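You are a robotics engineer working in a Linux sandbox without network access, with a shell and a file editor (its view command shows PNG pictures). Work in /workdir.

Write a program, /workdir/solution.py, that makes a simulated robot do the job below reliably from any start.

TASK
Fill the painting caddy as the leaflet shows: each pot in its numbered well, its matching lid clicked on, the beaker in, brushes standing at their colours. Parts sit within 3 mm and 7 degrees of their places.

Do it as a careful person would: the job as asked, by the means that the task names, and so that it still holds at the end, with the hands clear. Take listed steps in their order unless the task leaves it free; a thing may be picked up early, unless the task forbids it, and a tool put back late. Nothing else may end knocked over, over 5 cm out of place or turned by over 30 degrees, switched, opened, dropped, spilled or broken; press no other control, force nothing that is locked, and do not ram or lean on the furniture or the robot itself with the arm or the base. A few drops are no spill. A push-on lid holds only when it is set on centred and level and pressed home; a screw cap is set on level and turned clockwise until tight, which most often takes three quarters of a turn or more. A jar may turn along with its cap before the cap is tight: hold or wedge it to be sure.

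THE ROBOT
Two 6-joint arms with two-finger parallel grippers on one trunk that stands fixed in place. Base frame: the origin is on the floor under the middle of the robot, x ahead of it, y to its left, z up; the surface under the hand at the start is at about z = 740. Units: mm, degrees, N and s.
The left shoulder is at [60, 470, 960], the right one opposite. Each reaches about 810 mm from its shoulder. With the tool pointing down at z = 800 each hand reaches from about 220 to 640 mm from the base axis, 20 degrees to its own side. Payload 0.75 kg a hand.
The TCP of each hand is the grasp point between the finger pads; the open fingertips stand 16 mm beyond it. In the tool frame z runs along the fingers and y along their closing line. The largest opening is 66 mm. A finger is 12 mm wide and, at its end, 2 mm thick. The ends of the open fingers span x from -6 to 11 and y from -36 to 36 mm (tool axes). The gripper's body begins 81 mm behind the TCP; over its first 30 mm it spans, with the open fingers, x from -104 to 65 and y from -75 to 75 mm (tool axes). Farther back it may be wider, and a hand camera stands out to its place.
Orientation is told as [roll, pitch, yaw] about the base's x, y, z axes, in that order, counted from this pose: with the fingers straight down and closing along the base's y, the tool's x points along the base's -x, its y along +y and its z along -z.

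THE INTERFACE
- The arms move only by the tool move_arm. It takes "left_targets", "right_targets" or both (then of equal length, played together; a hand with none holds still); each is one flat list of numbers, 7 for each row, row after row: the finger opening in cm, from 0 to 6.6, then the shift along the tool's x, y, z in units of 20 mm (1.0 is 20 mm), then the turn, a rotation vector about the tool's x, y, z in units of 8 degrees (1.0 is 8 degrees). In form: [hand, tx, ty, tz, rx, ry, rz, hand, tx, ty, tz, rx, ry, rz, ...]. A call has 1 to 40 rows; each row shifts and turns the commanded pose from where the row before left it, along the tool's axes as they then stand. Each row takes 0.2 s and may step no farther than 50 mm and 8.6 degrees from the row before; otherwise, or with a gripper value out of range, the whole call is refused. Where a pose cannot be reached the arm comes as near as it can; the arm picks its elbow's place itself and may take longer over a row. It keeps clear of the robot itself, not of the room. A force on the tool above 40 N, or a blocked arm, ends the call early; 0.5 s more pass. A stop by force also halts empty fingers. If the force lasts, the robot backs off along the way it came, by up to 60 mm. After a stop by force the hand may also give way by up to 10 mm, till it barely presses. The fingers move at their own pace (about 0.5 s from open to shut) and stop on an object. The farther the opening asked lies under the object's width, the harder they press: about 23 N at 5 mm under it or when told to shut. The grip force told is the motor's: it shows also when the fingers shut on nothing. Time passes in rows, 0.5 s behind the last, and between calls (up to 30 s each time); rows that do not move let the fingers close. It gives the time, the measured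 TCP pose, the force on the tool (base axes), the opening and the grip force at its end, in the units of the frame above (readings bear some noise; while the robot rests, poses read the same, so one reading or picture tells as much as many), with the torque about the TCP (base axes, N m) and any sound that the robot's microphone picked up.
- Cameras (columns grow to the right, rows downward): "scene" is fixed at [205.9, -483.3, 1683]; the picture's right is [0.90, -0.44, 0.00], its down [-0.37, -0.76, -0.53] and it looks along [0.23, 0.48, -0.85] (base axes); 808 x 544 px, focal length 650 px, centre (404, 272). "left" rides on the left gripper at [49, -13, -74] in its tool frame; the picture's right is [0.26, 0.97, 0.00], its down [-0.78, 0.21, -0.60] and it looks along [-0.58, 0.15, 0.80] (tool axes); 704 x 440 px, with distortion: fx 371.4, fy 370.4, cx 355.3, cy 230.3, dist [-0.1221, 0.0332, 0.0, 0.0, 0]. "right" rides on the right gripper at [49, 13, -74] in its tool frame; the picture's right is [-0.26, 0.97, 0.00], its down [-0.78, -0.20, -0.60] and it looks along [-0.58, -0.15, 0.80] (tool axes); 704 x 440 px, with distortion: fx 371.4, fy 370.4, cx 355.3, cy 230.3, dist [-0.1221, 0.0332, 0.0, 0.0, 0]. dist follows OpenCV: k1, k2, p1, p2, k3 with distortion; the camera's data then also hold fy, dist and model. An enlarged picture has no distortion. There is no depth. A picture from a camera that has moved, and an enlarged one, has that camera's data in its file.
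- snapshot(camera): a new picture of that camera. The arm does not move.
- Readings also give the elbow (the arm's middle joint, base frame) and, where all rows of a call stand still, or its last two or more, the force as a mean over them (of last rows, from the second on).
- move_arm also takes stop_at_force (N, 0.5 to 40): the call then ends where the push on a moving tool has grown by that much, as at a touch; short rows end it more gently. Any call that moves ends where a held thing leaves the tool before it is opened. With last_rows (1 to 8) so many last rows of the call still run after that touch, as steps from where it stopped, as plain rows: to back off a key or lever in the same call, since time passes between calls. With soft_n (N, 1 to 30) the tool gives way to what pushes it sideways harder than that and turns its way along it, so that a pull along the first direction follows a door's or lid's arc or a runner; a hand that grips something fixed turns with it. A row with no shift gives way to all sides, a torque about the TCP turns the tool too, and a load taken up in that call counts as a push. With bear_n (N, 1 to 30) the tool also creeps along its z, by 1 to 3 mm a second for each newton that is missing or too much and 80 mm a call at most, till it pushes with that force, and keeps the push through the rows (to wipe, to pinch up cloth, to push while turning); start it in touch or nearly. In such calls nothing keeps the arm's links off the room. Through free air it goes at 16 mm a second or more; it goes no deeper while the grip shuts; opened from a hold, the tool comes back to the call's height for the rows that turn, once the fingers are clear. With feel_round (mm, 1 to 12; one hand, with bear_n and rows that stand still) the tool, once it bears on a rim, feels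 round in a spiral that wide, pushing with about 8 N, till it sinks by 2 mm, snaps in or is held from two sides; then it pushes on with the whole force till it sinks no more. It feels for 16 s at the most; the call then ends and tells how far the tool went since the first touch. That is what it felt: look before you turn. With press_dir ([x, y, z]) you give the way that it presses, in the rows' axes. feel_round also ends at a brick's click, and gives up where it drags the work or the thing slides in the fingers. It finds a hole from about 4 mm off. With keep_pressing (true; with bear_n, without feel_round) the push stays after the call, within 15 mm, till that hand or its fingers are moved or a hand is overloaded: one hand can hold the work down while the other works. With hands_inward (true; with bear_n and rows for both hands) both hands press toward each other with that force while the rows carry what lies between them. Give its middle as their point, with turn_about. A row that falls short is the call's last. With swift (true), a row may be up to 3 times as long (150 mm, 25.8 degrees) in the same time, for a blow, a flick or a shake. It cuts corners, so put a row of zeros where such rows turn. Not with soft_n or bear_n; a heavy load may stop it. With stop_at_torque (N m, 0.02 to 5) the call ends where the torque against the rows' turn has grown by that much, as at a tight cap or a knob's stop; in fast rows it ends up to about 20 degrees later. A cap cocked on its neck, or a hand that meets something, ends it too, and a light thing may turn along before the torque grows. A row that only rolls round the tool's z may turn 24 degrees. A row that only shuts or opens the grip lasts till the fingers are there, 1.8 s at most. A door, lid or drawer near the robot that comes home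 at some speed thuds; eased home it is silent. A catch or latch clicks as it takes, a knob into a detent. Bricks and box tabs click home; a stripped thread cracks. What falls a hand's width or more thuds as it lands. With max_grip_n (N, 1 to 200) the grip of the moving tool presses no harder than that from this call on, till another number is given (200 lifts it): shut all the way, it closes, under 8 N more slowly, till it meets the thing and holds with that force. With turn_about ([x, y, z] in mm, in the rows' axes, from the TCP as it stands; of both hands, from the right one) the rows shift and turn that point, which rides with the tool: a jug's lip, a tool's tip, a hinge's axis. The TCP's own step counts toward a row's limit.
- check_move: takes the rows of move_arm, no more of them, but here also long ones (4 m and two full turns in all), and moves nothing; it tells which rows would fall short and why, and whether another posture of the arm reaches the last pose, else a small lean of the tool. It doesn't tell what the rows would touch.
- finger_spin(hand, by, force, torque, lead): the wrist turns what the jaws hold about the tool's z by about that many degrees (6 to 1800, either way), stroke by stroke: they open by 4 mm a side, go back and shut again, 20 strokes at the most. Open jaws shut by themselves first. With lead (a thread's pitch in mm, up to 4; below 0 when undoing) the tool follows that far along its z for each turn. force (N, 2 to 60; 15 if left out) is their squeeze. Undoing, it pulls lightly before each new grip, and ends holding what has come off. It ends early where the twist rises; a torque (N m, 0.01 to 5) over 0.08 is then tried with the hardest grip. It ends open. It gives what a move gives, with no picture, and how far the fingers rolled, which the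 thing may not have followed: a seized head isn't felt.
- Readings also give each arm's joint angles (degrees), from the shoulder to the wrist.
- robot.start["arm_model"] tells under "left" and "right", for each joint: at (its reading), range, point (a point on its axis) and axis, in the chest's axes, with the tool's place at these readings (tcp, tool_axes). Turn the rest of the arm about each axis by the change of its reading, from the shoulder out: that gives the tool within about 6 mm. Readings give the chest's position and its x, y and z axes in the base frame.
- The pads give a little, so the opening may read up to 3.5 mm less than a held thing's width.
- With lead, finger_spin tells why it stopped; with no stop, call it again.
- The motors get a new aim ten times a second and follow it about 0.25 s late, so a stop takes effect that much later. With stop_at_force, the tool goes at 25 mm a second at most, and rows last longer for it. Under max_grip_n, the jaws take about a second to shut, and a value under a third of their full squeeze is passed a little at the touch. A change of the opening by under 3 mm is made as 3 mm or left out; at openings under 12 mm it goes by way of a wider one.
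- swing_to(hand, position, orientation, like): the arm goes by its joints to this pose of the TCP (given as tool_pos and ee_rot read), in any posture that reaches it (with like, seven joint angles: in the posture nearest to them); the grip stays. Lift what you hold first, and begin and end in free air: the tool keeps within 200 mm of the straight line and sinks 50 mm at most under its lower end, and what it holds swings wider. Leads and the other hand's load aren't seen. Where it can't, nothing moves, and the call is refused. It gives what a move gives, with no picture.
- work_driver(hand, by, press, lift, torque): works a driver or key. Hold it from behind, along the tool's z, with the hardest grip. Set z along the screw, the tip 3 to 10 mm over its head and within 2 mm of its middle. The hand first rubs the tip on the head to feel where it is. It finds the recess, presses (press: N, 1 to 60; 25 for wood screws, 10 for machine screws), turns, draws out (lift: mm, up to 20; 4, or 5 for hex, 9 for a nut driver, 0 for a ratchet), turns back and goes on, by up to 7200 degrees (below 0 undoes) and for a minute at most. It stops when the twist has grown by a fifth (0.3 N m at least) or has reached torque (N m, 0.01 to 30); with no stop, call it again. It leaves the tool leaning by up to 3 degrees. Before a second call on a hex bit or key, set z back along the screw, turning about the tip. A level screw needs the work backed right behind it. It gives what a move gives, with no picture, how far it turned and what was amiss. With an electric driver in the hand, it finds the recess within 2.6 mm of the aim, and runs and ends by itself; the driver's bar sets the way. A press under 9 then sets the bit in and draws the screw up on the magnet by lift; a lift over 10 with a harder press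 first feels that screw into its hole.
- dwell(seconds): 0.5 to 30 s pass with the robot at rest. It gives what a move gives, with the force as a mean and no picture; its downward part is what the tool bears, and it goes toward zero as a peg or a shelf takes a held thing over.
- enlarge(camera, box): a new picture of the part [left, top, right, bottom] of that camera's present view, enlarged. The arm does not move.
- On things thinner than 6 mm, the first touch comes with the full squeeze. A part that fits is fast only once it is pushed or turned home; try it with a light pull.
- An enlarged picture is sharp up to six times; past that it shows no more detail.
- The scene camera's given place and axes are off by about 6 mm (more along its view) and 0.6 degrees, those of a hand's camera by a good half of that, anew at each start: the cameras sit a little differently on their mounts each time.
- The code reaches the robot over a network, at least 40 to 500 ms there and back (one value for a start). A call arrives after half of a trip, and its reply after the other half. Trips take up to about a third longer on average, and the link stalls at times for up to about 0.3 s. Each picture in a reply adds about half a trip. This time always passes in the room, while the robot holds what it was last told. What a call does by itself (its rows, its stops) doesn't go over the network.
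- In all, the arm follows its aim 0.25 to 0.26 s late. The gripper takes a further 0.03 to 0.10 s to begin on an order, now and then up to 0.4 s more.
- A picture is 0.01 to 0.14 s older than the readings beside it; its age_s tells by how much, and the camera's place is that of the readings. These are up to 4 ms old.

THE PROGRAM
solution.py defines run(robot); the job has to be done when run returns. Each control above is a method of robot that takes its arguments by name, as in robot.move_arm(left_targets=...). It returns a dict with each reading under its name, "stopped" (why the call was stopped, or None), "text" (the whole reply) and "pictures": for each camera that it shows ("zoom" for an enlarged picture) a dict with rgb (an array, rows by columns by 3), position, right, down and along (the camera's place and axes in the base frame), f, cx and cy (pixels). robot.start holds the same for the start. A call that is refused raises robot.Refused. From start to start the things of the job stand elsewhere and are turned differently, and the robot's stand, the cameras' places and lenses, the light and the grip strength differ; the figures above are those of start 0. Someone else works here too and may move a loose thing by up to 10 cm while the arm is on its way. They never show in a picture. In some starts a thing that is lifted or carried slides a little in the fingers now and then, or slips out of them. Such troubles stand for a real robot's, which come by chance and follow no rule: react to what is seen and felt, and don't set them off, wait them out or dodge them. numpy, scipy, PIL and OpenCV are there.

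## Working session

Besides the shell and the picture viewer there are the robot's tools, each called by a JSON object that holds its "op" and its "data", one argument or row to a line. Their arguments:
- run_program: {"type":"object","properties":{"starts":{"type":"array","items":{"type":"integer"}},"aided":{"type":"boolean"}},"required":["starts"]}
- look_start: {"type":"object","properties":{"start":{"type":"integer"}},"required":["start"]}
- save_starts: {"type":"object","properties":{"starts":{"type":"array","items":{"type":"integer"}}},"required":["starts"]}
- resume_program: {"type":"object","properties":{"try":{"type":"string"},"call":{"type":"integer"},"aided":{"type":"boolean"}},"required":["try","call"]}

Start 0 reads:
clock: 0.0
left_tool_pos: [366.6, 200.6, 1012.9]
left_ee_rot: [0.8, 0.9, -0.2]
left_wrist_force: [-0.7, -0.5, -1.1]
left_moment: [0.01, -0.02, 0.01]
left_grip_width: 65.9
left_grip_force: 0.0
left_joint angles: [41.3, 10.7, 0.0, 85.3, 0.1, 85.2, 41.1]
left_elbow: [146.0, 394.9, 1243.9]
right_tool_pos: [340.0, -90.3, 984.8]
right_ee_rot: [-1.0, 0.8, 0.3]
right_wrist_force: [1.4, -0.8, 0.1]
right_moment: [-0.04, 0.11, 0.03]
right_grip_width: 65.9
right_grip_force: 0.2
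right_joint angles: [53.6, 24.2, 0.0, 70.5, 0.1, 86.6, 53.2]
right_elbow: [165.2, -327.0, 1209.1]
chest position: [0.0, 0.0, 960.0]
chest axes: [[1.0, 0.0, 0.0], [0.0, 1.0, 0.0], [0.0, 0.0, 1.0]]
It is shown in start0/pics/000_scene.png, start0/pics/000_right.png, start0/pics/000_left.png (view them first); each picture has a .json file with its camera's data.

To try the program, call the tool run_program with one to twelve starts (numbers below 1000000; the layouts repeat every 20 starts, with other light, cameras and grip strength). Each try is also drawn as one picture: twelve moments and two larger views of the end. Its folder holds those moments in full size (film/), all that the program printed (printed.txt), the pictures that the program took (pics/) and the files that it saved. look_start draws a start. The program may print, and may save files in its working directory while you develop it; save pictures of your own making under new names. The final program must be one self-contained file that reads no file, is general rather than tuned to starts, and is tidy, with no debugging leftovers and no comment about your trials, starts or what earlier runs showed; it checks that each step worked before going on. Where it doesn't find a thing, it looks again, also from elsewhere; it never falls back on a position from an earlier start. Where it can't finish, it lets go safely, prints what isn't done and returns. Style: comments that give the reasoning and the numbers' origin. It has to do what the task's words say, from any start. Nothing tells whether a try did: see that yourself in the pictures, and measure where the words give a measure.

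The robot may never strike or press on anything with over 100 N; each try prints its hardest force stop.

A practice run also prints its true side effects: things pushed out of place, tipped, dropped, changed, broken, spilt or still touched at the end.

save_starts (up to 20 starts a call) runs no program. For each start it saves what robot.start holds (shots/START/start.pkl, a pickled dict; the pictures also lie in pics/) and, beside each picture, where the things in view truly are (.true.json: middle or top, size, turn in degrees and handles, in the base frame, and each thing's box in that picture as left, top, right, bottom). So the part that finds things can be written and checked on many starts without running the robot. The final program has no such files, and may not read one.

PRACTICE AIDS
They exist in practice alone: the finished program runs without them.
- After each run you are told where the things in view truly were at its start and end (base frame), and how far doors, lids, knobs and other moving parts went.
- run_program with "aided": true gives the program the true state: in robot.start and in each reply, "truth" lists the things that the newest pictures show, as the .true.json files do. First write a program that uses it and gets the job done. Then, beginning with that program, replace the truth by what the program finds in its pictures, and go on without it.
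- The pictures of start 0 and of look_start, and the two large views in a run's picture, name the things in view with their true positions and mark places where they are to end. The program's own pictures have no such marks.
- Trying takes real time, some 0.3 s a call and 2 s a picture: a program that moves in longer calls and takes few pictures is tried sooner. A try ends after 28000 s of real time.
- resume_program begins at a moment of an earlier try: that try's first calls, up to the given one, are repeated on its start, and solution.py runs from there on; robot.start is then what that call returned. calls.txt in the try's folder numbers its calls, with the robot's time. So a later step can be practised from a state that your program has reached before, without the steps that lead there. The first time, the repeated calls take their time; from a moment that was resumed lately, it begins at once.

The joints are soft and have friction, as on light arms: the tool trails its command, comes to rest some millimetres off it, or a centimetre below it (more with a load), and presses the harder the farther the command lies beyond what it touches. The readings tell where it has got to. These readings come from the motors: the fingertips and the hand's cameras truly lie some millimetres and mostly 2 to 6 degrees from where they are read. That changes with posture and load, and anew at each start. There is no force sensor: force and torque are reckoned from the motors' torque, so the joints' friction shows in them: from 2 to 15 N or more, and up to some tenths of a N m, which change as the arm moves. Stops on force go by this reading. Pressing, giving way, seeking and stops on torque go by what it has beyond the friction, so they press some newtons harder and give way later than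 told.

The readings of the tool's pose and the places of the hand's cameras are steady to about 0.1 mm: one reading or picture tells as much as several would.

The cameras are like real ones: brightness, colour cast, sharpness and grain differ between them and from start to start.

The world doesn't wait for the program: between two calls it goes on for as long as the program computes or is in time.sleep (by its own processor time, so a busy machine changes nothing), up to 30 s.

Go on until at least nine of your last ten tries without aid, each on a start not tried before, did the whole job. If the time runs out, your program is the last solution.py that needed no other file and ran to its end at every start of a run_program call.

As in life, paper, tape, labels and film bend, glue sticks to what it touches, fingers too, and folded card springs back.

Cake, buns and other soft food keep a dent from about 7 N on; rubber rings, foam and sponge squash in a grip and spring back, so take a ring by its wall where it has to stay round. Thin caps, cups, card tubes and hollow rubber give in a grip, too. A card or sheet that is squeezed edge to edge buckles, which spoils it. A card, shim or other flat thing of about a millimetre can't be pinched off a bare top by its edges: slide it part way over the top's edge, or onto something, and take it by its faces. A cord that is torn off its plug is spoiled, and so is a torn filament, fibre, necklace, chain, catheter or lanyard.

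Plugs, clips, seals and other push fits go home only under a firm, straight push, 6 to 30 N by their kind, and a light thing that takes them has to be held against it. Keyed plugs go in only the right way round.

```bash
cd /workdir; ls -laR . | head -50; cat start0/pics/*.json; nproc; free -g; python3 -c "import cv2, scipy, numpy; print(cv2.__version__, scipy.__version__, numpy.__version__)"
```

```text
.:
total 16
drwxr-xr-x  4 agent agent 4096 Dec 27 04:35 .
drwxr-xr-x 22 root  root  4096 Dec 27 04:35 ..
drwxr-xr-x  2 agent agent 4096 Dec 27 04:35 pics
drwxr-xr-x  3 agent agent 4096 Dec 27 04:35 start0

./pics:
total 8
drwxr-xr-x 2 agent agent 4096 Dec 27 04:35 .
drwxr-xr-x 4 agent agent 4096 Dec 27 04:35 ..

./start0:
total 12
drwxr-xr-x 3 agent agent 4096 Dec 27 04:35 .
drwxr-xr-x 4 agent agent 4096 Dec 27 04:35 ..
drwxr-xr-x 2 agent agent 4096 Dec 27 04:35 pics

./start0/pics:
total 1884
drwxr-xr-x 2 agent agent   4096 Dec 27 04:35 .
drwxr-xr-x 3 agent agent   4096 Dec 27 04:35 ..
-rw-r--r-- 1 agent agent    268 Jan  1  1970 000_left.json
-rw-r--r-- 1 agent agent 458649 Jan  1  1970 000_left.png
-rw-r--r-- 1 agent agent    269 Jan  1  1970 000_right.json
-rw-r--r-- 1 agent agent 503641 Jan  1  1970 000_right.png
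-rw-r--r-- 1 agent agent    197 Jan  1  1970 000_scene.json
-rw-r--r-- 1 agent agent 942962 Jan  1  1970 000_scene.png
{"position": [318.6, 186.3, 1087.4], "right": [-0.2535, 0.9672, 0.0159], "down": [0.7853, 0.1962, 0.5872], "along": [0.5648, 0.1614, -0.8093], "f": 371.4, "cx": 355.3, "cy": 230.3, "fy": 370.4, "dist": [-0.1221, 0.0332, 0.0, 0.0, 0], "model": "radial", "age_s": 0.031}{"position": [292.1, -76.8, 1058.7], "right": [0.2495, 0.9682, -0.0217], "down": [0.7851, -0.1892, 0.5898], "along": [0.5669, -0.1643, -0.8073], "f": 371.4, "cx": 355.3, "cy": 230.3, "fy": 370.4, "dist": [-0.1221, 0.0332, 0.0, 0.0, 0], "model": "radial", "age_s": 0.04}{"position": [205.9, -483.3, 1683.0], "right": [0.8994, -0.4372, 0.0], "down": [-0.3695, -0.7601, -0.5344], "along": [0.2337, 0.4806, -0.8452], "f": 649.5, "cx": 404.0, "cy": 272.0, "age_s": 0.029}2
               total        used        free      shared  buff/cache   available
Mem:               3           0           3           0           0           3
Swap:              0           0           0
4.12.0 1.16.1 2.3.5
```

View /workdir/start0/pics/000_scene.png

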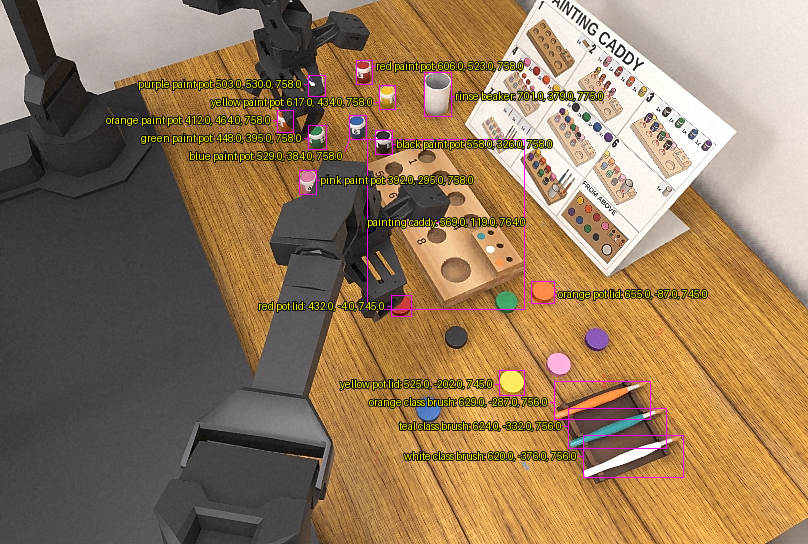

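View /workdir/start0/pics/000_right.png

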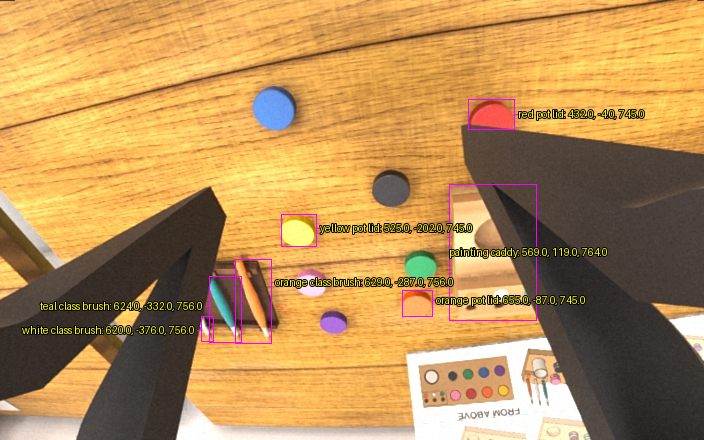

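View /workdir/start0/pics/000_left.png

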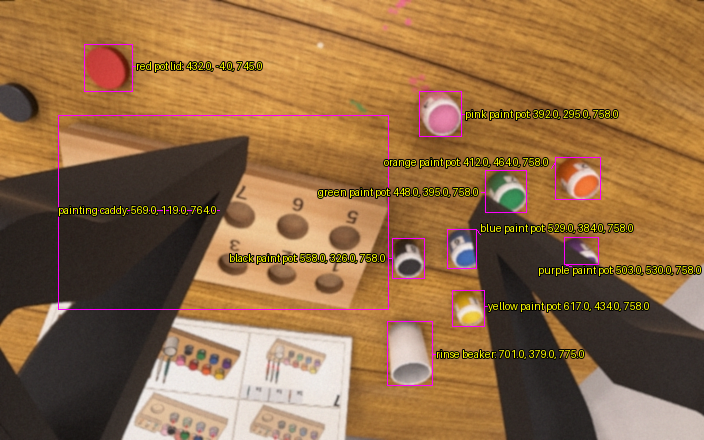

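{"op": "save_starts", "data": {
  "starts": [0,1,2,3,4,5,6,7,8,9,10,11,12,13,14,15,16,17,18,19]
}}

```text
shots/0: start.pkl, pics/000_scene.true.json, pics/000_right.true.json, pics/000_left.true.json
shots/1: start.pkl, pics/000_scene.true.json, pics/000_right.true.json, pics/000_left.true.json
shots/2: start.pkl, pics/000_scene.true.json, pics/000_right.true.json, pics/000_left.true.json
shots/3: start.pkl, pics/000_scene.true.json, pics/000_right.true.json, pics/000_left.true.json
shots/4: start.pkl, pics/000_scene.true.json, pics/000_right.true.json, pics/000_left.true.json
shots/5: start.pkl, pics/000_scene.true.json, pics/000_right.true.json, pics/000_left.true.json
shots/6: start.pkl, pics/000_scene.true.json, pics/000_right.true.json, pics/000_left.true.json
shots/7: start.pkl, pics/000_scene.true.json, pics/000_right.true.json, pics/000_left.true.json
shots/8: start.pkl, pics/000_scene.true.json, pics/000_right.true.json, pics/000_left.true.json
shots/9: start.pkl, pics/000_scene.true.json, pics/000_right.true.json, pics/000_left.true.json
shots/10: start.pkl, pics/000_scene.true.json, pics/000_right.true.json, pics/000_left.true.json
shots/11: start.pkl, pics/000_scene.true.json, pics/000_right.true.json, pics/000_left.true.json
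shots/12: start.pkl, pics/000_scene.true.json, pics/000_right.true.json, pics/000_left.true.json
shots/13: start.pkl, pics/000_scene.true.json, pics/000_right.true.json, pics/000_left.true.json
shots/14: start.pkl, pics/000_scene.true.json, pics/000_right.true.json, pics/000_left.true.json
shots/15: start.pkl, pics/000_scene.true.json, pics/000_right.true.json, pics/000_left.true.json
shots/16: start.pkl, pics/000_scene.true.json, pics/000_right.true.json, pics/000_left.true.json
shots/17: start.pkl, pics/000_scene.true.json, pics/000_right.true.json, pics/000_left.true.json
shots/18: start.pkl, pics/000_scene.true.json, pics/000_right.true.json, pics/000_left.true.json
shots/19: start.pkl, pics/000_scene.true.json, pics/000_right.true.json, pics/000_left.true.json
```

```bash
cd /workdir; ls -R shots/0; cat shots/0/pics/000_scene.true.json; echo; python3 -c "
import pickle
d=pickle.load(open('shots/0/start.pkl','rb'))
for k,v in d.items():
    if k=='pictures':
        for c,p in v.items(): print(c,{a:(b if a!='rgb' else b.shape) for a,b in p.items()})
    else: print(k,':',v)
"; pip list 2>/dev/null
```

```text
shots/0:
pics
start.pkl

shots/0/pics:
000_left.json
000_left.png
000_left.true.json
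000_right.json
000_right.png
000_right.true.json
000_scene.json
000_scene.png
000_scene.true.json
{"time_s": 0.0, "things": [{"name": "painting caddy", "centre": [569.0, 119.0, 764.0], "size": [320.0, 150.0, 48.0], "yaw": -90.0, "tilt": 0, "foot_top_z": [740.0, 788.0], "box": [367, 139, 524, 309]}, {"name": "yellow paint pot", "centre": [617.0, 434.0, 758.0], "size": [32.0, 32.0, 36.0], "yaw": -98.0, "tilt": 0, "foot_top_z": [740.0, 776.0], "box": [379, 85, 395, 109]}, {"name": "orange paint pot", "centre": [412.0, 464.0, 758.0], "size": [32.0, 32.0, 36.0], "yaw": -72.0, "tilt": 0, "foot_top_z": [740.0, 776.0], "box": [277, 110, 293, 132]}, {"name": "red paint pot", "centre": [606.0, 523.0, 758.0], "size": [32.0, 32.0, 36.0], "yaw": -56.0, "tilt": 0, "foot_top_z": [740.0, 776.0], "box": [356, 60, 372, 84]}, {"name": "pink paint pot", "centre": [392.0, 295.0, 758.0], "size": [32.0, 32.0, 36.0], "yaw": -135.0, "tilt": 0, "foot_top_z": [740.0, 776.0], "box": [299, 170, 316, 194]}, {"name": "purple paint pot", "centre": [503.0, 530.0, 758.0], "size": [32.0, 32.0, 36.0], "yaw": -95.0, "tilt": 0, "foot_top_z": [740.0, 776.0], "box": [308, 75, 325, 96]}, {"name": "blue paint pot", "centre": [529.0, 384.0, 758.0], "size": [32.0, 32.0, 36.0], "yaw": -33.0, "tilt": 0, "foot_top_z": [740.0, 776.0], "box": [349, 115, 366, 139]}, {"name": "green paint pot", "centre": [448.0, 395.0, 758.0], "size": [32.0, 32.0, 36.0], "yaw": -84.0, "tilt": 0, "foot_top_z": [740.0, 776.0], "box": [308, 125, 326, 149]}, {"name": "black paint pot", "centre": [558.0, 326.0, 758.0], "size": [32.0, 32.0, 36.0], "yaw": -92.0, "tilt": 0, "foot_top_z": [740.0, 776.0], "box": [375, 130, 392, 154]}, {"name": "rinse beaker", "centre": [701.0, 379.0, 775.0], "size": [52.0, 52.0, 70.0], "yaw": -99.0, "tilt": 0, "foot_top_z":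 [740.0, 810.0], "box": [424, 72, 451, 116]}, {"name": "teal class brush", "centre": [624.0, -332.0, 756.0], "size": [13.0, 13.0, 160.0], "yaw": -96.0, "tilt": 90, "foot_top_z": [749.0, 764.0], "box": [568, 408, 666, 448]}, {"name": "white class brush", "centre": [620.0, -376.0, 756.0], "size": [13.0, 13.0, 160.0], "yaw": -96.0, "tilt": 90, "foot_top_z": [749.0, 764.0], "box": [583, 435, 683, 477]}, {"name": "orange class brush", "centre": [629.0, -287.0, 756.0], "size": [13.0, 13.0, 160.0], "yaw": -96.0, "tilt": 90, "foot_top_z": [749.0, 764.0], "box": [554, 381, 650, 419]}, {"name": "yellow pot lid", "centre": [525.0, -202.0, 745.0], "size": [36.0, 36.0, 11.0], "yaw": -80.0, "tilt": 0, "foot_top_z": [740.0, 751.0], "box": [499, 370, 524, 395]}, {"name": "orange pot lid", "centre": [655.0, -87.0, 745.0], "size": [36.0, 36.0, 11.0], "yaw": -73.0, "tilt": 0, "foot_top_z": [740.0, 751.0], "box": [531, 281, 554, 303]}, {"name": "red pot lid", "centre": [432.0, -4.0, 745.0], "size": [36.0, 36.0, 11.0], "yaw": -113.0, "tilt": 0, "foot_top_z": [740.0, 751.0], "box": [391, 295, 411, 316]}]}
stopped : None
text : clock: 0.0
left_tool_pos: [366.6, 200.6, 1012.9]
left_ee_rot: [0.8, 0.9, -0.2]
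left_wrist_force: [-0.7, -0.5, -1.1]
left_moment: [0.01, -0.02, 0.01]
left_grip_width: 65.9
left_grip_force: 0.0
left_joint angles: [41.3, 10.7, 0.0, 85.3, 0.1, 85.2, 41.1]
left_elbow: [146.0, 394.9, 1243.9]
right_tool_pos: [340.0, -90.3, 984.8]
right_ee_rot: [-1.0, 0.8, 0.3]
right_wrist_force: [1.4, -0.8, 0.1]
right_moment: [-0.04, 0.11, 0.03]
right_grip_width: 65.9
right_grip_force: 0.2
right_joint angles: [53.6, 24.2, 0.0, 70.5, 0.1, 86.6, 53.2]
right_elbow: [165.2, -327.0, 1209.1]
chest position: [0.0, 0.0, 960.0]
chest axes: [[1.0, 0.0, 0.0], [0.0, 1.0, 0.0], [0.0, 0.0, 1.0]]
clock : 0.0
left_tool_pos : [366.6, 200.6, 1012.9]
left_ee_rot : [0.8, 0.9, -0.2]
left_wrist_force : [-0.7, -0.5, -1.1]
left_moment : [0.01, -0.02, 0.01]
left_grip_width : 65.9
left_grip_force : 0.0
left_joint angles : [41.3, 10.7, 0.0, 85.3, 0.1, 85.2, 41.1]
left_elbow : [146.0, 394.9, 1243.9]
right_tool_pos : [340.0, -90.3, 984.8]
right_ee_rot : [-1.0, 0.8, 0.3]
right_wrist_force : [1.4, -0.8, 0.1]
right_moment : [-0.04, 0.11, 0.03]
right_grip_width : 65.9
right_grip_force : 0.2
right_joint angles : [53.6, 24.2, 0.0, 70.5, 0.1, 86.6, 53.2]
right_elbow : [165.2, -327.0, 1209.1]
chest position : [0.0, 0.0, 960.0]
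chest axes : [[1.0, 0.0, 0.0], [0.0, 1.0, 0.0], [0.0, 0.0, 1.0]]
scene {'position': array([ 205.9, -483.3, 1683. ]), 'right': array([ 0.8994, -0.4372,  0.    ]), 'down': array([-0.3695, -0.7601, -0.5344]), 'along': array([ 0.2337,  0.4806, -0.8452]), 'f': 649.5, 'cx': 404.0, 'cy': 272.0, 'age_s': 0.029, 'rgb': (544, 808, 3)}
right {'position': array([ 292.1,  -76.8, 1058.7]), 'right': array([ 0.2495,  0.9682, -0.0217]), 'down': array([ 0.7851, -0.1892,  0.5898]), 'along': array([ 0.5669, -0.1643, -0.8073]), 'f': 371.4, 'cx': 355.3, 'cy': 230.3, 'fy': 370.4, 'dist': array([-0.1221,  0.0332,  0.    ,  0.    ,  0.    ]), 'model': 'radial', 'age_s': 0.04, 'rgb': (440, 704, 3)}
left {'position': array([ 318.6,  186.3, 1087.4]), 'right': array([-0.2535,  0.9672,  0.0159]), 'down': array([0.7853, 0.1962, 0.5872]), 'along': array([ 0.5648,  0.1614, -0.8093]), 'f': 371.4, 'cx': 355.3, 'cy': 230.3, 'fy': 370.4, 'dist': array([-0.1221,  0.0332,  0.    ,  0.    ,  0.    ]), 'model': 'radial', 'age_s': 0.031, 'rgb': (440, 704, 3)}
arm_model : {'left': {'at': [41.32, 10.66, 0.0, 85.33, 0.06, 85.24, 41.09], 'range': [[-175.0, 175.0], [-104.0, 70.0], [0.0, 0.0], [2.0, 178.0], [-175.0, 175.0], [-105.0, 126.0], [-175.0, 175.0]], 'point': [[60.0, 470.0, -48.0], [60.0, 470.0, 0.0], [60.0, 470.0, 0.0], [145.6, 394.7, 283.8], [295.0, 263.4, 262.9], [369.7, 197.7, 252.5], [367.9, 199.1, 147.8]], 'axis': [[0.0, 0.0, -1.0], [0.6603, 0.751, 0.0], [0.0, 0.0, 0.0], [0.6603, 0.751, 0.0], [-0.7469, 0.6567, 0.1044], [0.6602, 0.7511, -0.0011], [0.0169, -0.0134, 0.9998]], 'slides': [False, False, False, False, False, False, False], 'tcp': [366.4, 200.4, 52.8], 'tool_axes': [[-0.9999, 0.0031, 0.0161], [0.0033, 0.9999, 0.0133], [-0.0161, 0.0134, -0.9998]]}, 'right': {'at': [53.58, 24.22, 0.0, 70.51, 0.07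, 86.61, 53.19], 'range': [[-175.0, 175.0], [-104.0, 70.0], [0.0, 0.0], [2.0, 178.0], [-175.0, 175.0], [-105.0, 126.0], [-175.0, 175.0]], 'point': [[60.0, -470.0, -48.1], [60.0, -470.0, 0.0], [60.0, -470.0, 0.0], [165.3, -327.3, 249.2], [283.7, -166.9, 232.7], [342.8, -86.7, 224.5], [341.3, -88.6, 119.7]], 'axis': [[0.0, 0.0, 1.0], [-0.8046, 0.5938, 0.0], [0.0, 0.0, 0.0], [-0.8046, 0.5938, 0.0], [0.5917, 0.8019, -0.0824], [-0.8046, 0.5939, 0.0012], [-0.0148, -0.018, -0.9997]], 'slides': [False, False, False, False, False, False, False], 'tcp': [340.0, -90.3, 24.8], 'tool_axes': [[-0.9999, -0.0057, 0.0141], [-0.0059, 0.9998, -0.0179], [-0.014, -0.018, -0.9997]]}}
```

View /workdir/shots/0/pics/000_scene.png

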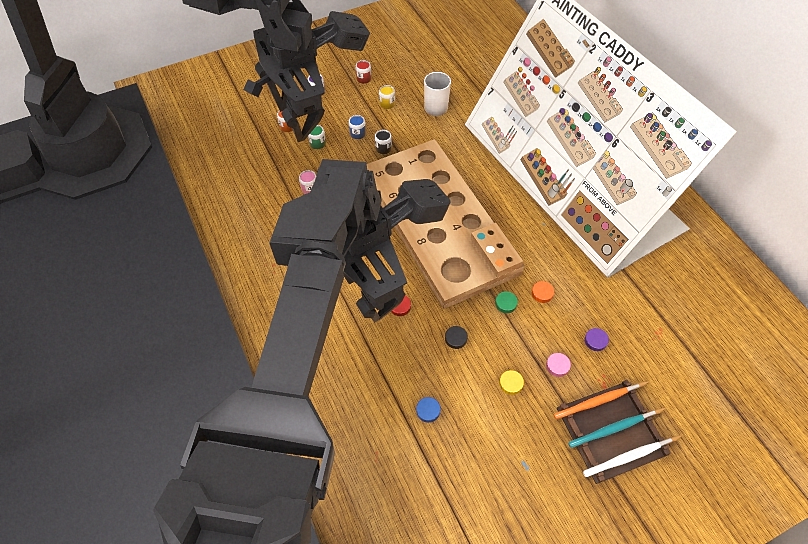

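```bash
cd /workdir; mkdir -p tmp; python3 -c "
import cv2, numpy as np
for k in range(0,20,4):
    ims=[cv2.imread(f'shots/{i}/pics/000_scene.png') for i in range(k,k+4)]
    for i,im in enumerate(ims): cv2.putText(im,str(k+i),(10,40),0,1.2,(0,255,0),2)
    cv2.imwrite(f'tmp/m{k}.png',np.vstack([np.hstack(ims[:2]),np.hstack(ims[2:])]))
"
python3 -c "
import json
for i in range(20):
    T={}
    for c in ['scene','left','right']:
        for t in json.load(open(f'shots/{i}/pics/000_{c}.true.json'))['things']: T[t['name']]=t
    print(i)
    for n,t in T.items(): print('   ',n,t['centre'],t['size'],t['yaw'],{k:v for k,v in t.items() if k not in ('name','centre','size','yaw','box','tilt','foot_top_z')})
" | head -90
```

```text
0
    painting caddy [569.0, 119.0, 764.0] [320.0, 150.0, 48.0] -90.0 {}
    yellow paint pot [617.0, 434.0, 758.0] [32.0, 32.0, 36.0] -98.0 {}
    orange paint pot [412.0, 464.0, 758.0] [32.0, 32.0, 36.0] -72.0 {}
    red paint pot [606.0, 523.0, 758.0] [32.0, 32.0, 36.0] -56.0 {}
    pink paint pot [392.0, 295.0, 758.0] [32.0, 32.0, 36.0] -135.0 {}
    purple paint pot [503.0, 530.0, 758.0] [32.0, 32.0, 36.0] -95.0 {}
    blue paint pot [529.0, 384.0, 758.0] [32.0, 32.0, 36.0] -33.0 {}
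    green paint pot [448.0, 395.0, 758.0] [32.0, 32.0, 36.0] -84.0 {}
    black paint pot [558.0, 326.0, 758.0] [32.0, 32.0, 36.0] -92.0 {}
    rinse beaker [701.0, 379.0, 775.0] [52.0, 52.0, 70.0] -99.0 {}
    teal class brush [624.0, -332.0, 756.0] [13.0, 13.0, 160.0] -96.0 {}
    white class brush [620.0, -376.0, 756.0] [13.0, 13.0, 160.0] -96.0 {}
    orange class brush [629.0, -287.0, 756.0] [13.0, 13.0, 160.0] -96.0 {}
    yellow pot lid [525.0, -202.0, 745.0] [36.0, 36.0, 11.0] -80.0 {}
    orange pot lid [655.0, -87.0, 745.0] [36.0, 36.0, 11.0] -73.0 {}
    red pot lid [432.0, -4.0, 745.0] [36.0, 36.0, 11.0] -113.0 {}
1
    painting caddy [587.0, 88.0, 764.0] [320.0, 150.0, 48.0] -86.0 {}
    yellow paint pot [554.0, 396.0, 758.0] [32.0, 32.0, 36.0] -89.0 {}
    orange paint pot [365.0, 422.0, 758.0] [32.0, 32.0, 36.0] -115.0 {}
    red paint pot [458.0, 456.0, 758.0] [32.0, 32.0, 36.0] -52.0 {}
    pink paint pot [381.0, 273.0, 758.0] [32.0, 32.0, 36.0] -144.0 {}
    purple paint pot [599.0, 535.0, 758.0] [32.0, 32.0, 36.0] -114.0 {}
    blue paint pot [588.0, 468.0, 758.0] [32.0, 32.0, 36.0] -71.0 {}
    green paint pot [460.0, 366.0, 758.0] [32.0, 32.0, 36.0] -136.0 {}
    black paint pot [508.0, 296.0, 758.0] [32.0, 32.0, 36.0] -63.0 {}
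    rinse beaker [618.0, 315.0, 775.0] [52.0, 52.0, 70.0] -103.0 {}
    teal class brush [655.0, -314.0, 756.0] [13.0, 13.0, 160.0] -120.0 {}
    white class brush [633.0, -352.0, 756.0] [13.0, 13.0, 160.0] -120.0 {}
    orange class brush [678.0, -275.0, 756.0] [13.0, 13.0, 160.0] -120.0 {}
    yellow pot lid [527.0, -227.0, 745.0] [36.0, 36.0, 11.0] -91.0 {}
    orange pot lid [666.0, -120.0, 745.0] [36.0, 36.0, 11.0] -81.0 {}
    red pot lid [443.0, -59.0, 745.0] [36.0, 36.0, 11.0] -115.0 {}
2
    painting caddy [563.0, 107.0, 764.0] [320.0, 150.0, 48.0] -107.0 {}
    yellow paint pot [565.0, 381.0, 758.0] [32.0, 32.0, 36.0] -93.0 {}
    orange paint pot [371.0, 372.0, 758.0] [32.0, 32.0, 36.0] -109.0 {}
    red paint pot [641.0, 438.0, 758.0] [32.0, 32.0, 36.0] -64.0 {}
    pink paint pot [372.0, 303.0, 758.0] [32.0, 32.0, 36.0] -161.0 {}
    purple paint pot [500.0, 570.0, 758.0] [32.0, 32.0, 36.0] -91.0 {}
    blue paint pot [484.0, 448.0, 758.0] [32.0, 32.0, 36.0] -48.0 {}
    green paint pot [464.0, 387.0, 758.0] [32.0, 32.0, 36.0] -90.0 {}
    black paint pot [524.0, 325.0, 758.0] [32.0, 32.0, 36.0] -87.0 {}
    rinse beaker [735.0, 268.0, 775.0] [52.0, 52.0, 70.0] -92.0 {}
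    teal class brush [489.0, -322.0, 756.0] [13.0, 13.0, 160.0] -101.0 {}
    white class brush [481.0, -365.0, 756.0] [13.0, 13.0, 160.0] -101.0 {}
    orange class brush [498.0, -277.0, 756.0] [13.0, 13.0, 160.0] -101.0 {}
    yellow pot lid [526.0, -185.0, 745.0] [36.0, 36.0, 11.0] -71.0 {}
    orange pot lid [679.0, -106.0, 745.0] [36.0, 36.0, 11.0] -79.0 {}
    red pot lid [403.0, 18.0, 745.0] [36.0, 36.0, 11.0] -89.0 {}
3
    painting caddy [615.0, 108.0, 764.0] [320.0, 150.0, 48.0] -85.0 {}
    yellow paint pot [407.0, 297.0, 758.0] [32.0, 32.0, 36.0] -109.0 {}
    orange paint pot [400.0, 462.0, 758.0] [32.0, 32.0, 36.0] -108.0 {}
    red paint pot [630.0, 518.0, 758.0] [32.0, 32.0, 36.0] -79.0 {}
    pink paint pot [340.0, 280.0, 758.0] [32.0, 32.0, 36.0] -156.0 {}
    purple paint pot [487.0, 511.0, 758.0] [32.0, 32.0, 36.0] -103.0 {}
    blue paint pot [570.0, 439.0, 758.0] [32.0, 32.0, 36.0] -41.0 {}
    green paint pot [431.0, 367.0, 758.0] [32.0, 32.0, 36.0] -127.0 {}
    black paint pot [566.0, 359.0, 758.0] [32.0, 32.0, 36.0] -80.0 {}
    rinse beaker [649.0, 346.0, 775.0] [52.0, 52.0, 70.0] -94.0 {}
    teal class brush [508.0, -324.0, 756.0] [13.0, 13.0, 160.0] -67.0 {}
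    white class brush [525.0, -365.0, 756.0] [13.0, 13.0, 160.0] -67.0 {}
    orange class brush [491.0, -283.0, 756.0] [13.0, 13.0, 160.0] -67.0 {}
    yellow pot lid [517.0, -203.0, 745.0] [36.0, 36.0, 11.0] -96.0 {}
    orange pot lid [663.0, -106.0, 745.0] [36.0, 36.0, 11.0] -98.0 {}
    red pot lid [420.0, -87.0, 745.0] [36.0, 36.0, 11.0] -100.0 {}
4
    painting caddy [570.0, 86.0, 764.0] [320.0, 150.0, 48.0] -96.0 {}
    yellow paint pot [572.0, 396.0, 758.0] [32.0, 32.0, 36.0] -100.0 {}
    orange paint pot [410.0, 386.0, 758.0] [32.0, 32.0, 36.0] -128.0 {}
    red paint pot [412.0, 455.0, 758.0] [32.0, 32.0, 36.0] -28.0 {}
    pink paint pot [395.0, 271.0, 758.0] [32.0, 32.0, 36.0] -107.0 {}
    purple paint pot [402.0, 522.0, 758.0] [32.0, 32.0, 36.0] -120.0 {}
    blue paint pot [471.0, 456.0, 758.0] [32.0, 32.0, 36.0] -54.0 {}
    green paint pot [484.0, 336.0, 758.0] [32.0, 32.0, 36.0] -142.0 {}
    black paint pot [557.0, 311.0, 758.0] [32.0, 32.0, 36.0] -81.0 {}
    rinse beaker [666.0, 397.0, 775.0] [52.0, 52.0, 70.0] -67.0 {}
    teal class brush [575.0, -321.0, 756.0] [13.0, 13.0, 160.0] -72.0 {}
    white class brush [589.0, -363.0, 756.0] [13.0, 13.0, 160.0] -72.0 {}
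    orange class brush [561.0, -278.0, 756.0] [13.0, 13.0, 160.0] -72.0 {}
    yellow pot lid [515.0, -183.0, 745.0] [36.0, 36.0, 11.0] -97.0 {}
    orange pot lid [650.0, -124.0, 745.0] [36.0, 36.0, 11.0] -98.0 {}
    red pot lid [344.0, -28.0, 745.0] [36.0, 36.0, 11.0] -77.0 {}
5
    painting caddy [549.0, 92.0, 764.0] [320.0, 150.0, 48.0] -99.0 {}
    yellow paint pot [571.0, 385.0, 758.0] [32.0, 32.0, 36.0] -62.0 {}
    orange paint pot [441.0, 460.0, 758.0] [32.0, 32.0, 36.0] -107.0 {}
    red paint pot [556.0, 539.0, 758.0] [32.0, 32.0, 36.0] -59.0 {}Traceback (most recent call last):
  File "<string>", line 8, in <module>
    for n,t in T.items(): print('   ',n,t['centre'],t['size'],t['yaw'],{k:v for k,v in t.items() if k not in ('name','centre','size','yaw','box','tilt','foot_top_z')})
                          ~~~~~^^^^^^^^^^^^^^^^^^^^^^^^^^^^^^^^^^^^^^^^^^^^^^^^^^^^^^^^^^^^^^^^^^^^^^^^^^^^^^^^^^^^^^^^^^^^^^^^^^^^^^^^^^^^^^^^^^^^^^^^^^^^^^^^^^^^^^^^
BrokenPipeError: [Errno 32] Broken pipe
```

View /workdir/tmp/m0.png

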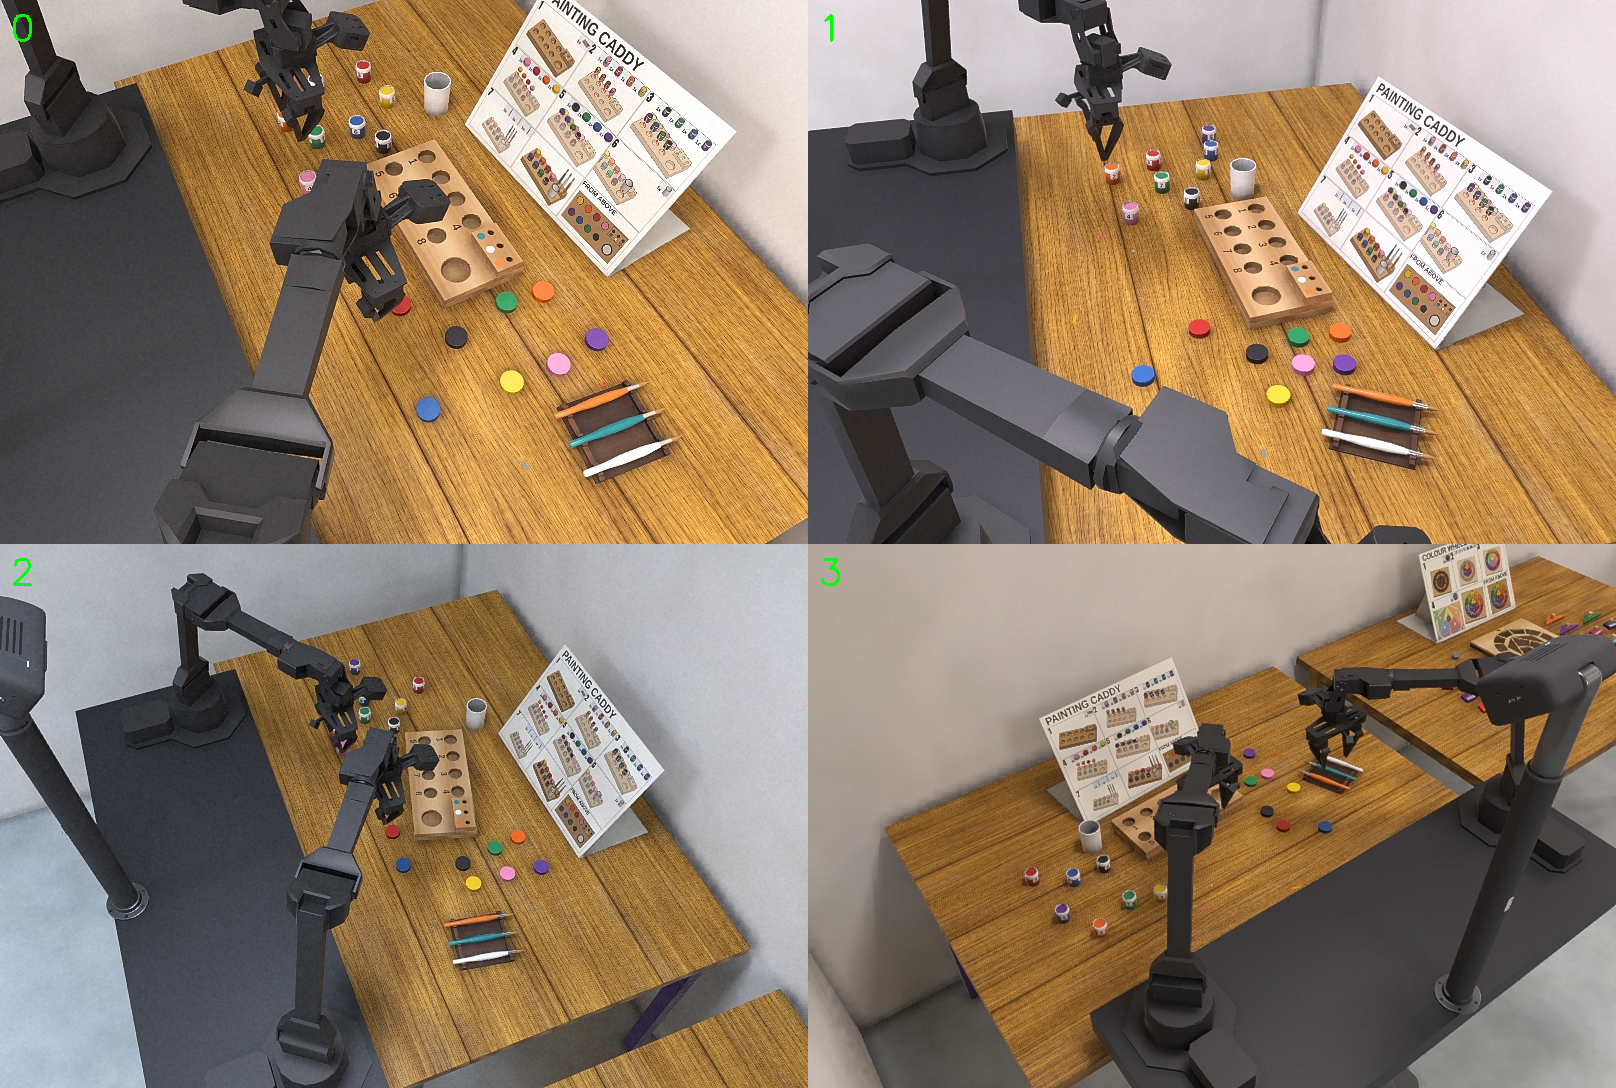

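View /workdir/tmp/m4.png

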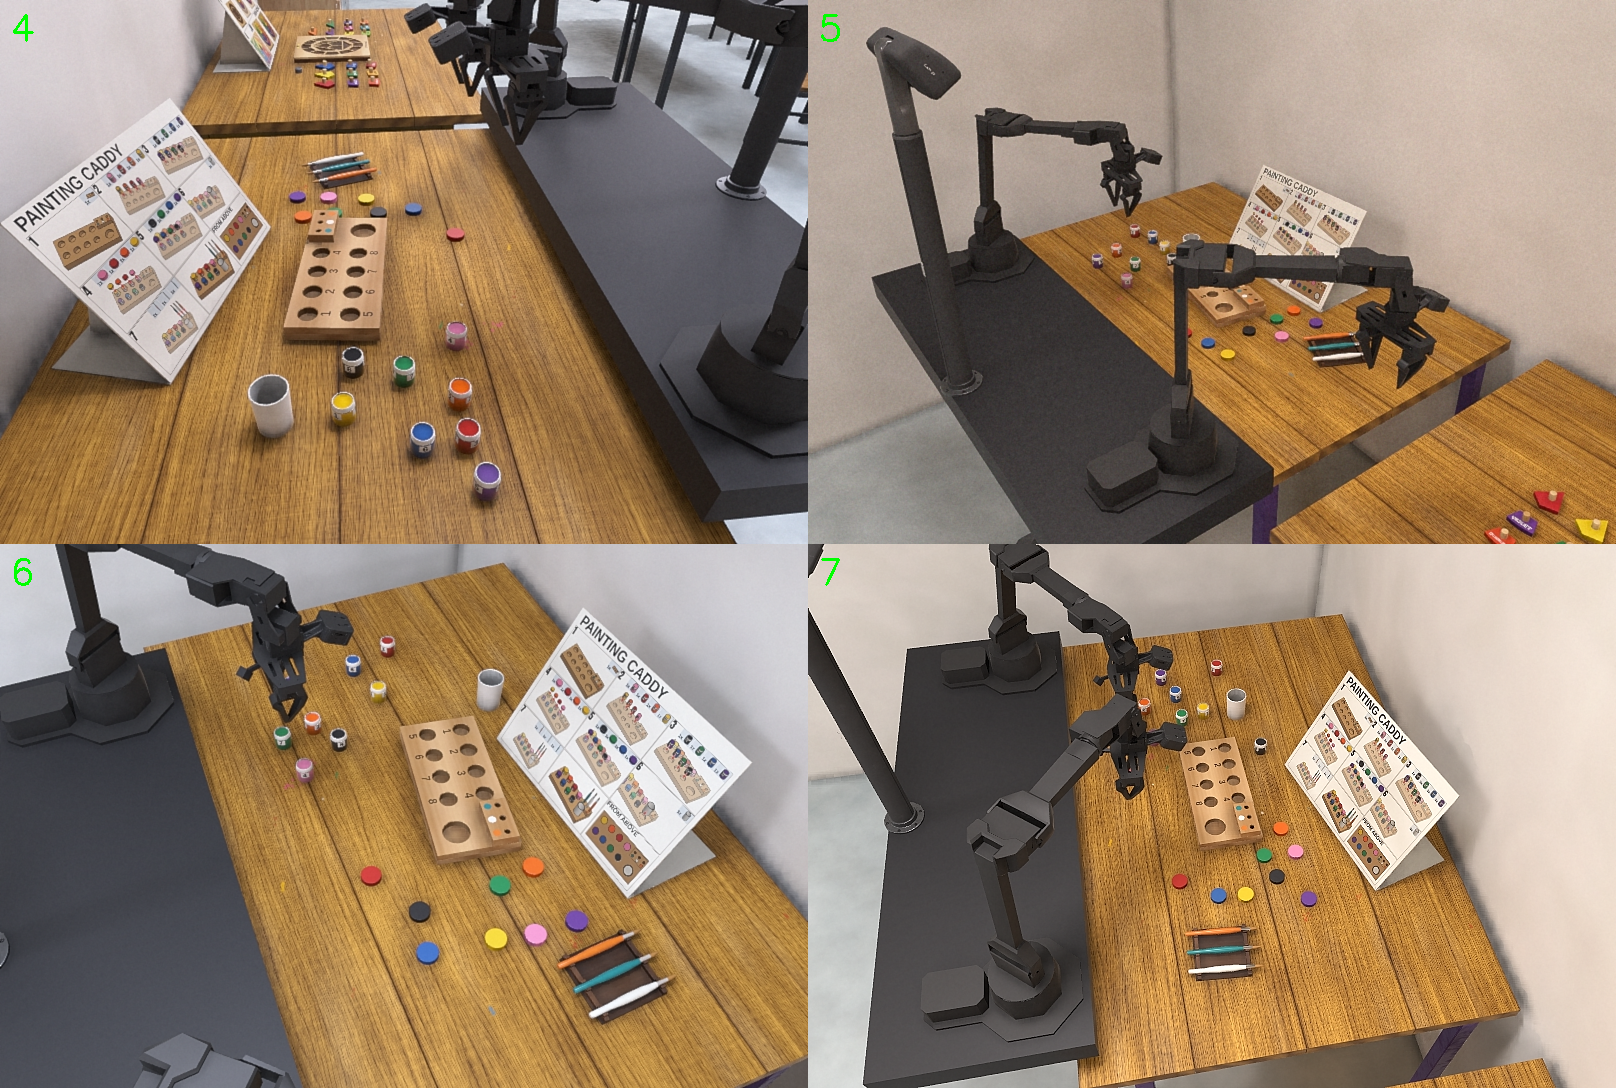

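```bash
cd /workdir; python3 -c "
import cv2, numpy as np
ims=[cv2.resize(cv2.imread(f'shots/{i}/pics/000_scene.png'),None,fx=0.6,fy=0.6,interpolation=cv2.INTER_AREA) for i in range(8,20)]
for i,im in enumerate(ims): cv2.putText(im,str(8+i),(10,40),0,1.2,(0,255,0),2)
cv2.imwrite('tmp/m8.png',np.vstack([np.hstack(ims[k:k+3]) for k in range(0,12,3)]))
"
python3 -c "
import json,pickle,numpy as np
A={}
for i in range(20):
    T={}
    for c in ['scene','left','right']:
        for t in json.load(open(f'shots/{i}/pics/000_{c}.true.json'))['things']: T[t['name']]=t
    for n,t in T.items(): A.setdefault(n,[]).append(t['centre']+[t['yaw']])
    d=pickle.load(open(f'shots/{i}/start.pkl','rb'))
    s=d['pictures']['scene']
    print(i,d['left_tool_pos'],d['right_tool_pos'],d['left_ee_rot'],d['right_ee_rot'],s['position'],s['f'],s['rgb'].shape,d['pictures']['left']['f'],d['chest position'], T['painting caddy']['centre'],T['painting caddy']['yaw'])
for n,a in A.items():
    a=np.array(a); print(n,len(a),a.min(0),a.max(0))
"
cat > solution.py <<'EOF'
def run(robot):
    for box in ([460,0,740,280],[460,0,640,140],[560,60,740,200],[460,90,640,230],[540,160,680,280],[380,130,540,310],[455,215,535,285],[540,370,700,490],[330,55,470,160],[480,270,620,390]):
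        r=robot.enlarge(camera='scene',box=box)
        print(r['text'], {k:(v.shape if k=='rgb' else v) for k,v in r['pictures']['zoom'].items()})
EOF
```

```text
0 [366.6, 200.6, 1012.9] [340.0, -90.3, 984.8] [0.8, 0.9, -0.2] [-1.0, 0.8, 0.3] [ 205.9 -483.3 1683. ] 649.5 (544, 808, 3) 371.4 [0.0, 0.0, 960.0] [569.0, 119.0, 764.0] -90.0
1 [330.3, 127.6, 1012.4] [335.5, -706.5, 1047.3] [1.0, 0.8, -0.1] [1.0, 1.3, -0.1] [ 246.3 -920.4 1614.5] 747.3 (544, 808, 3) 371.4 [-0.0, -0.1, 960.1] [587.0, 88.0, 764.0] -86.0
2 [323.7, 142.7, 995.9] [339.5, -95.4, 1032.0] [0.9, 0.7, -0.1] [-1.0, 0.8, 0.4] [  66.8 -918.1 2244.9] 747.3 (544, 808, 3) 371.4 [0.1, -0.1, 960.2] [563.0, 107.0, 764.0] -107.0
3 [381.6, 169.4, 980.7] [325.4, -136.1, 1015.7] [0.8, 1.0, -0.2] [-0.9, 0.8, 0.3] [-589.8  852.2 2101.6] 747.3 (544, 808, 3) 371.4 [-0.2, 0.1, 960.0] [615.0, 108.0, 764.0] -85.0
4 [316.7, 158.9, 1055.2] [321.1, -147.8, 1010.1] [0.9, 0.8, -0.2] [-1.0, 0.7, 0.2] [ 535.7  900.4 1374.3] 561.2 (544, 808, 3) 371.4 [0.2, -0.1, 959.8] [570.0, 86.0, 764.0] -96.0
5 [311.1, 169.2, 1054.7] [337.1, -705.0, 1057.5] [0.9, 0.8, -0.1] [1.0, 1.3, -0.2] [ -528.3 -1372.8  1858.9] 747.3 (544, 808, 3) 371.4 [-0.0, 0.1, 960.1] [549.0, 92.0, 764.0] -99.0
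6 [318.9, 153.0, 1022.8] [330.5, -709.6, 989.2] [0.9, 0.7, -0.2] [0.9, 1.3, -0.1] [ 172.5 -720.4 1808.8] 747.3 (544, 808, 3) 371.4 [0.2, -0.2, 960.0] [607.0, 103.0, 764.0] -100.0
7 [332.5, 119.4, 1000.7] [310.1, -170.1, 1057.7] [1.0, 0.8, -0.2] [-0.9, 0.8, 0.2] [  302.3 -1138.6  2204.9] 747.3 (544, 808, 3) 371.4 [0.0, -0.1, 960.0] [524.0, 14.0, 764.0] -89.0
8 [365.6, 202.3, 983.9] [324.0, -140.9, 1015.4] [0.8, 0.9, -0.1] [-0.9, 0.8, 0.3] [ 191.1  831.  1410.5] 606.2 (544, 808, 3) 371.4 [0.1, 0.1, 960.1] [588.0, 108.0, 764.0] -96.0
9 [322.8, 144.4, 1037.1] [338.7, -96.7, 1016.3] [0.9, 0.8, -0.1] [-1.0, 0.8, 0.3] [ 211.9  778.1 1590.5] 561.0 (544, 808, 3) 371.4 [-0.2, 0.1, 959.9] [575.0, 106.0, 764.0] -114.0
10 [314.2, 163.4, 1034.4] [335.8, -106.7, 1003.0] [0.9, 0.7, -0.2] [-1.0, 0.8, 0.2] [ 294.9  713.4 1603.1] 516.9 (544, 808, 3) 371.4 [0.0, -0.0, 960.1] [628.0, 90.0, 764.0] -91.0
11 [358.4, 214.7, 1004.5] [335.5, -107.9, 986.1] [0.8, 0.9, -0.1] [-1.0, 0.8, 0.2] [  88.4 -756.9 1878.3] 747.3 (544, 808, 3) 371.4 [-0.2, -0.0, 959.9] [605.0, 101.0, 764.0] -70.0
12 [442.6, 269.4, 1003.5] [337.2, -100.9, 983.3] [0.6, 1.1, -0.2] [-0.9, 0.8, 0.3] [ 130.8  832.2 1452.8] 617.8 (544, 808, 3) 371.4 [-0.0, -0.0, 960.0] [559.0, 91.0, 764.0] -98.0
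13 [271.3, 102.0, 1066.5] [340.4, -241.7, 1051.9] [1.1, 0.6, -0.2] [-0.7, 0.9, 0.1] [ 160.4  691.3 1476.3] 523.5 (544, 808, 3) 371.4 [-0.1, 0.1, 960.0] [527.0, -16.0, 764.0] -90.0
14 [393.0, 139.4, 957.6] [321.1, -147.9, 1016.5] [1.0, 1.0, -0.2] [-0.9, 0.8, 0.2] [ 166.6  804.1 1427.6] 582.6 (544, 808, 3) 371.4 [-0.0, 0.1, 960.1] [598.0, 105.0, 764.0] -100.0
15 [316.4, 157.7, 1029.0] [334.3, -111.7, 1012.5] [0.9, 0.9, -0.2] [-0.9, 0.8, 0.3] [ 439.7  894.2 1484.8] 539.9 (544, 808, 3) 371.4 [0.1, 0.1, 960.0] [554.0, 104.0, 764.0] -83.0
16 [358.3, 216.1, 1028.6] [334.6, -112.5, 1049.3] [0.7, 0.9, -0.1] [-1.0, 0.8, 0.3] [-253.3 -999.6 2024.3] 747.3 (544, 808, 3) 371.4 [-0.1, 0.1, 959.9] [569.0, 96.0, 764.0] -103.0
17 [327.6, 134.7, 1045.1] [332.5, -117.0, 1040.8] [1.0, 0.8, -0.2] [-1.0, 0.8, 0.3] [ 353.9 -674.8 1488.4] 593.4 (544, 808, 3) 371.4 [-0.2, 0.0, 960.2] [577.0, 86.0, 764.0] -87.0
18 [315.4, 160.8, 1042.6] [381.2, -167.4, 981.9] [1.0, 0.8, -0.1] [-0.9, 1.0, 0.3] [  90.6  800.1 1495.6] 615.3 (544, 808, 3) 371.4 [-0.1, 0.1, 960.1] [556.0, 84.0, 764.0] -86.0
19 [309.4, 172.0, 1072.7] [270.3, -101.8, 1076.3] [0.9, 0.8, -0.1] [-1.0, 0.6, 0.3] [  27.6  813.1 1414.9] 671.4 (544, 808, 3) 371.4 [-0.0, 0.1, 960.1] [626.0, 100.0, 764.0] -80.0
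painting caddy 20 [ 524.  -16.  764. -114.] [628. 119. 764. -70.]
yellow paint pot 20 [ 407.  278.  758. -109.] [644. 434. 758. -43.]
orange paint pot 20 [ 365.  327.  758. -144.] [451. 465. 758. -71.]
red paint pot 20 [412. 404. 758. -85.] [651. 559. 758. -18.]
pink paint pot 20 [ 332.  190.  758. -161.] [454. 310. 758. -94.]
purple paint pot 20 [ 343.  408.  758. -132.] [599. 570. 758. -67.]
blue paint pot 20 [ 459.  371.  758. -101.] [679. 494. 758. -26.]
green paint pot 20 [ 340.  264.  758. -152.] [594. 441. 758. -84.]
black paint pot 20 [ 441.  140.  758. -118.] [660. 362. 758. -51.]
rinse beaker 20 [ 600.  148.  775. -117.] [768. 397. 775. -54.]
teal class brush 20 [ 427. -418.  756. -123.] [ 683. -309.  756.  -67.]
white class brush 20 [ 403. -460.  756. -123.] [ 685. -351.  756.  -67.]
orange class brush 20 [ 452. -375.  756. -123.] [ 680. -265.  756.  -67.]
yellow pot lid 20 [ 397. -304.  745. -106.] [540. -49. 745. -70.]
orange pot lid 20 [ 648. -131.  745. -101.] [691. -87. 745. -66.]
red pot lid 20 [ 328. -224.  745. -121.] [443.  18. 745. -55.]
```

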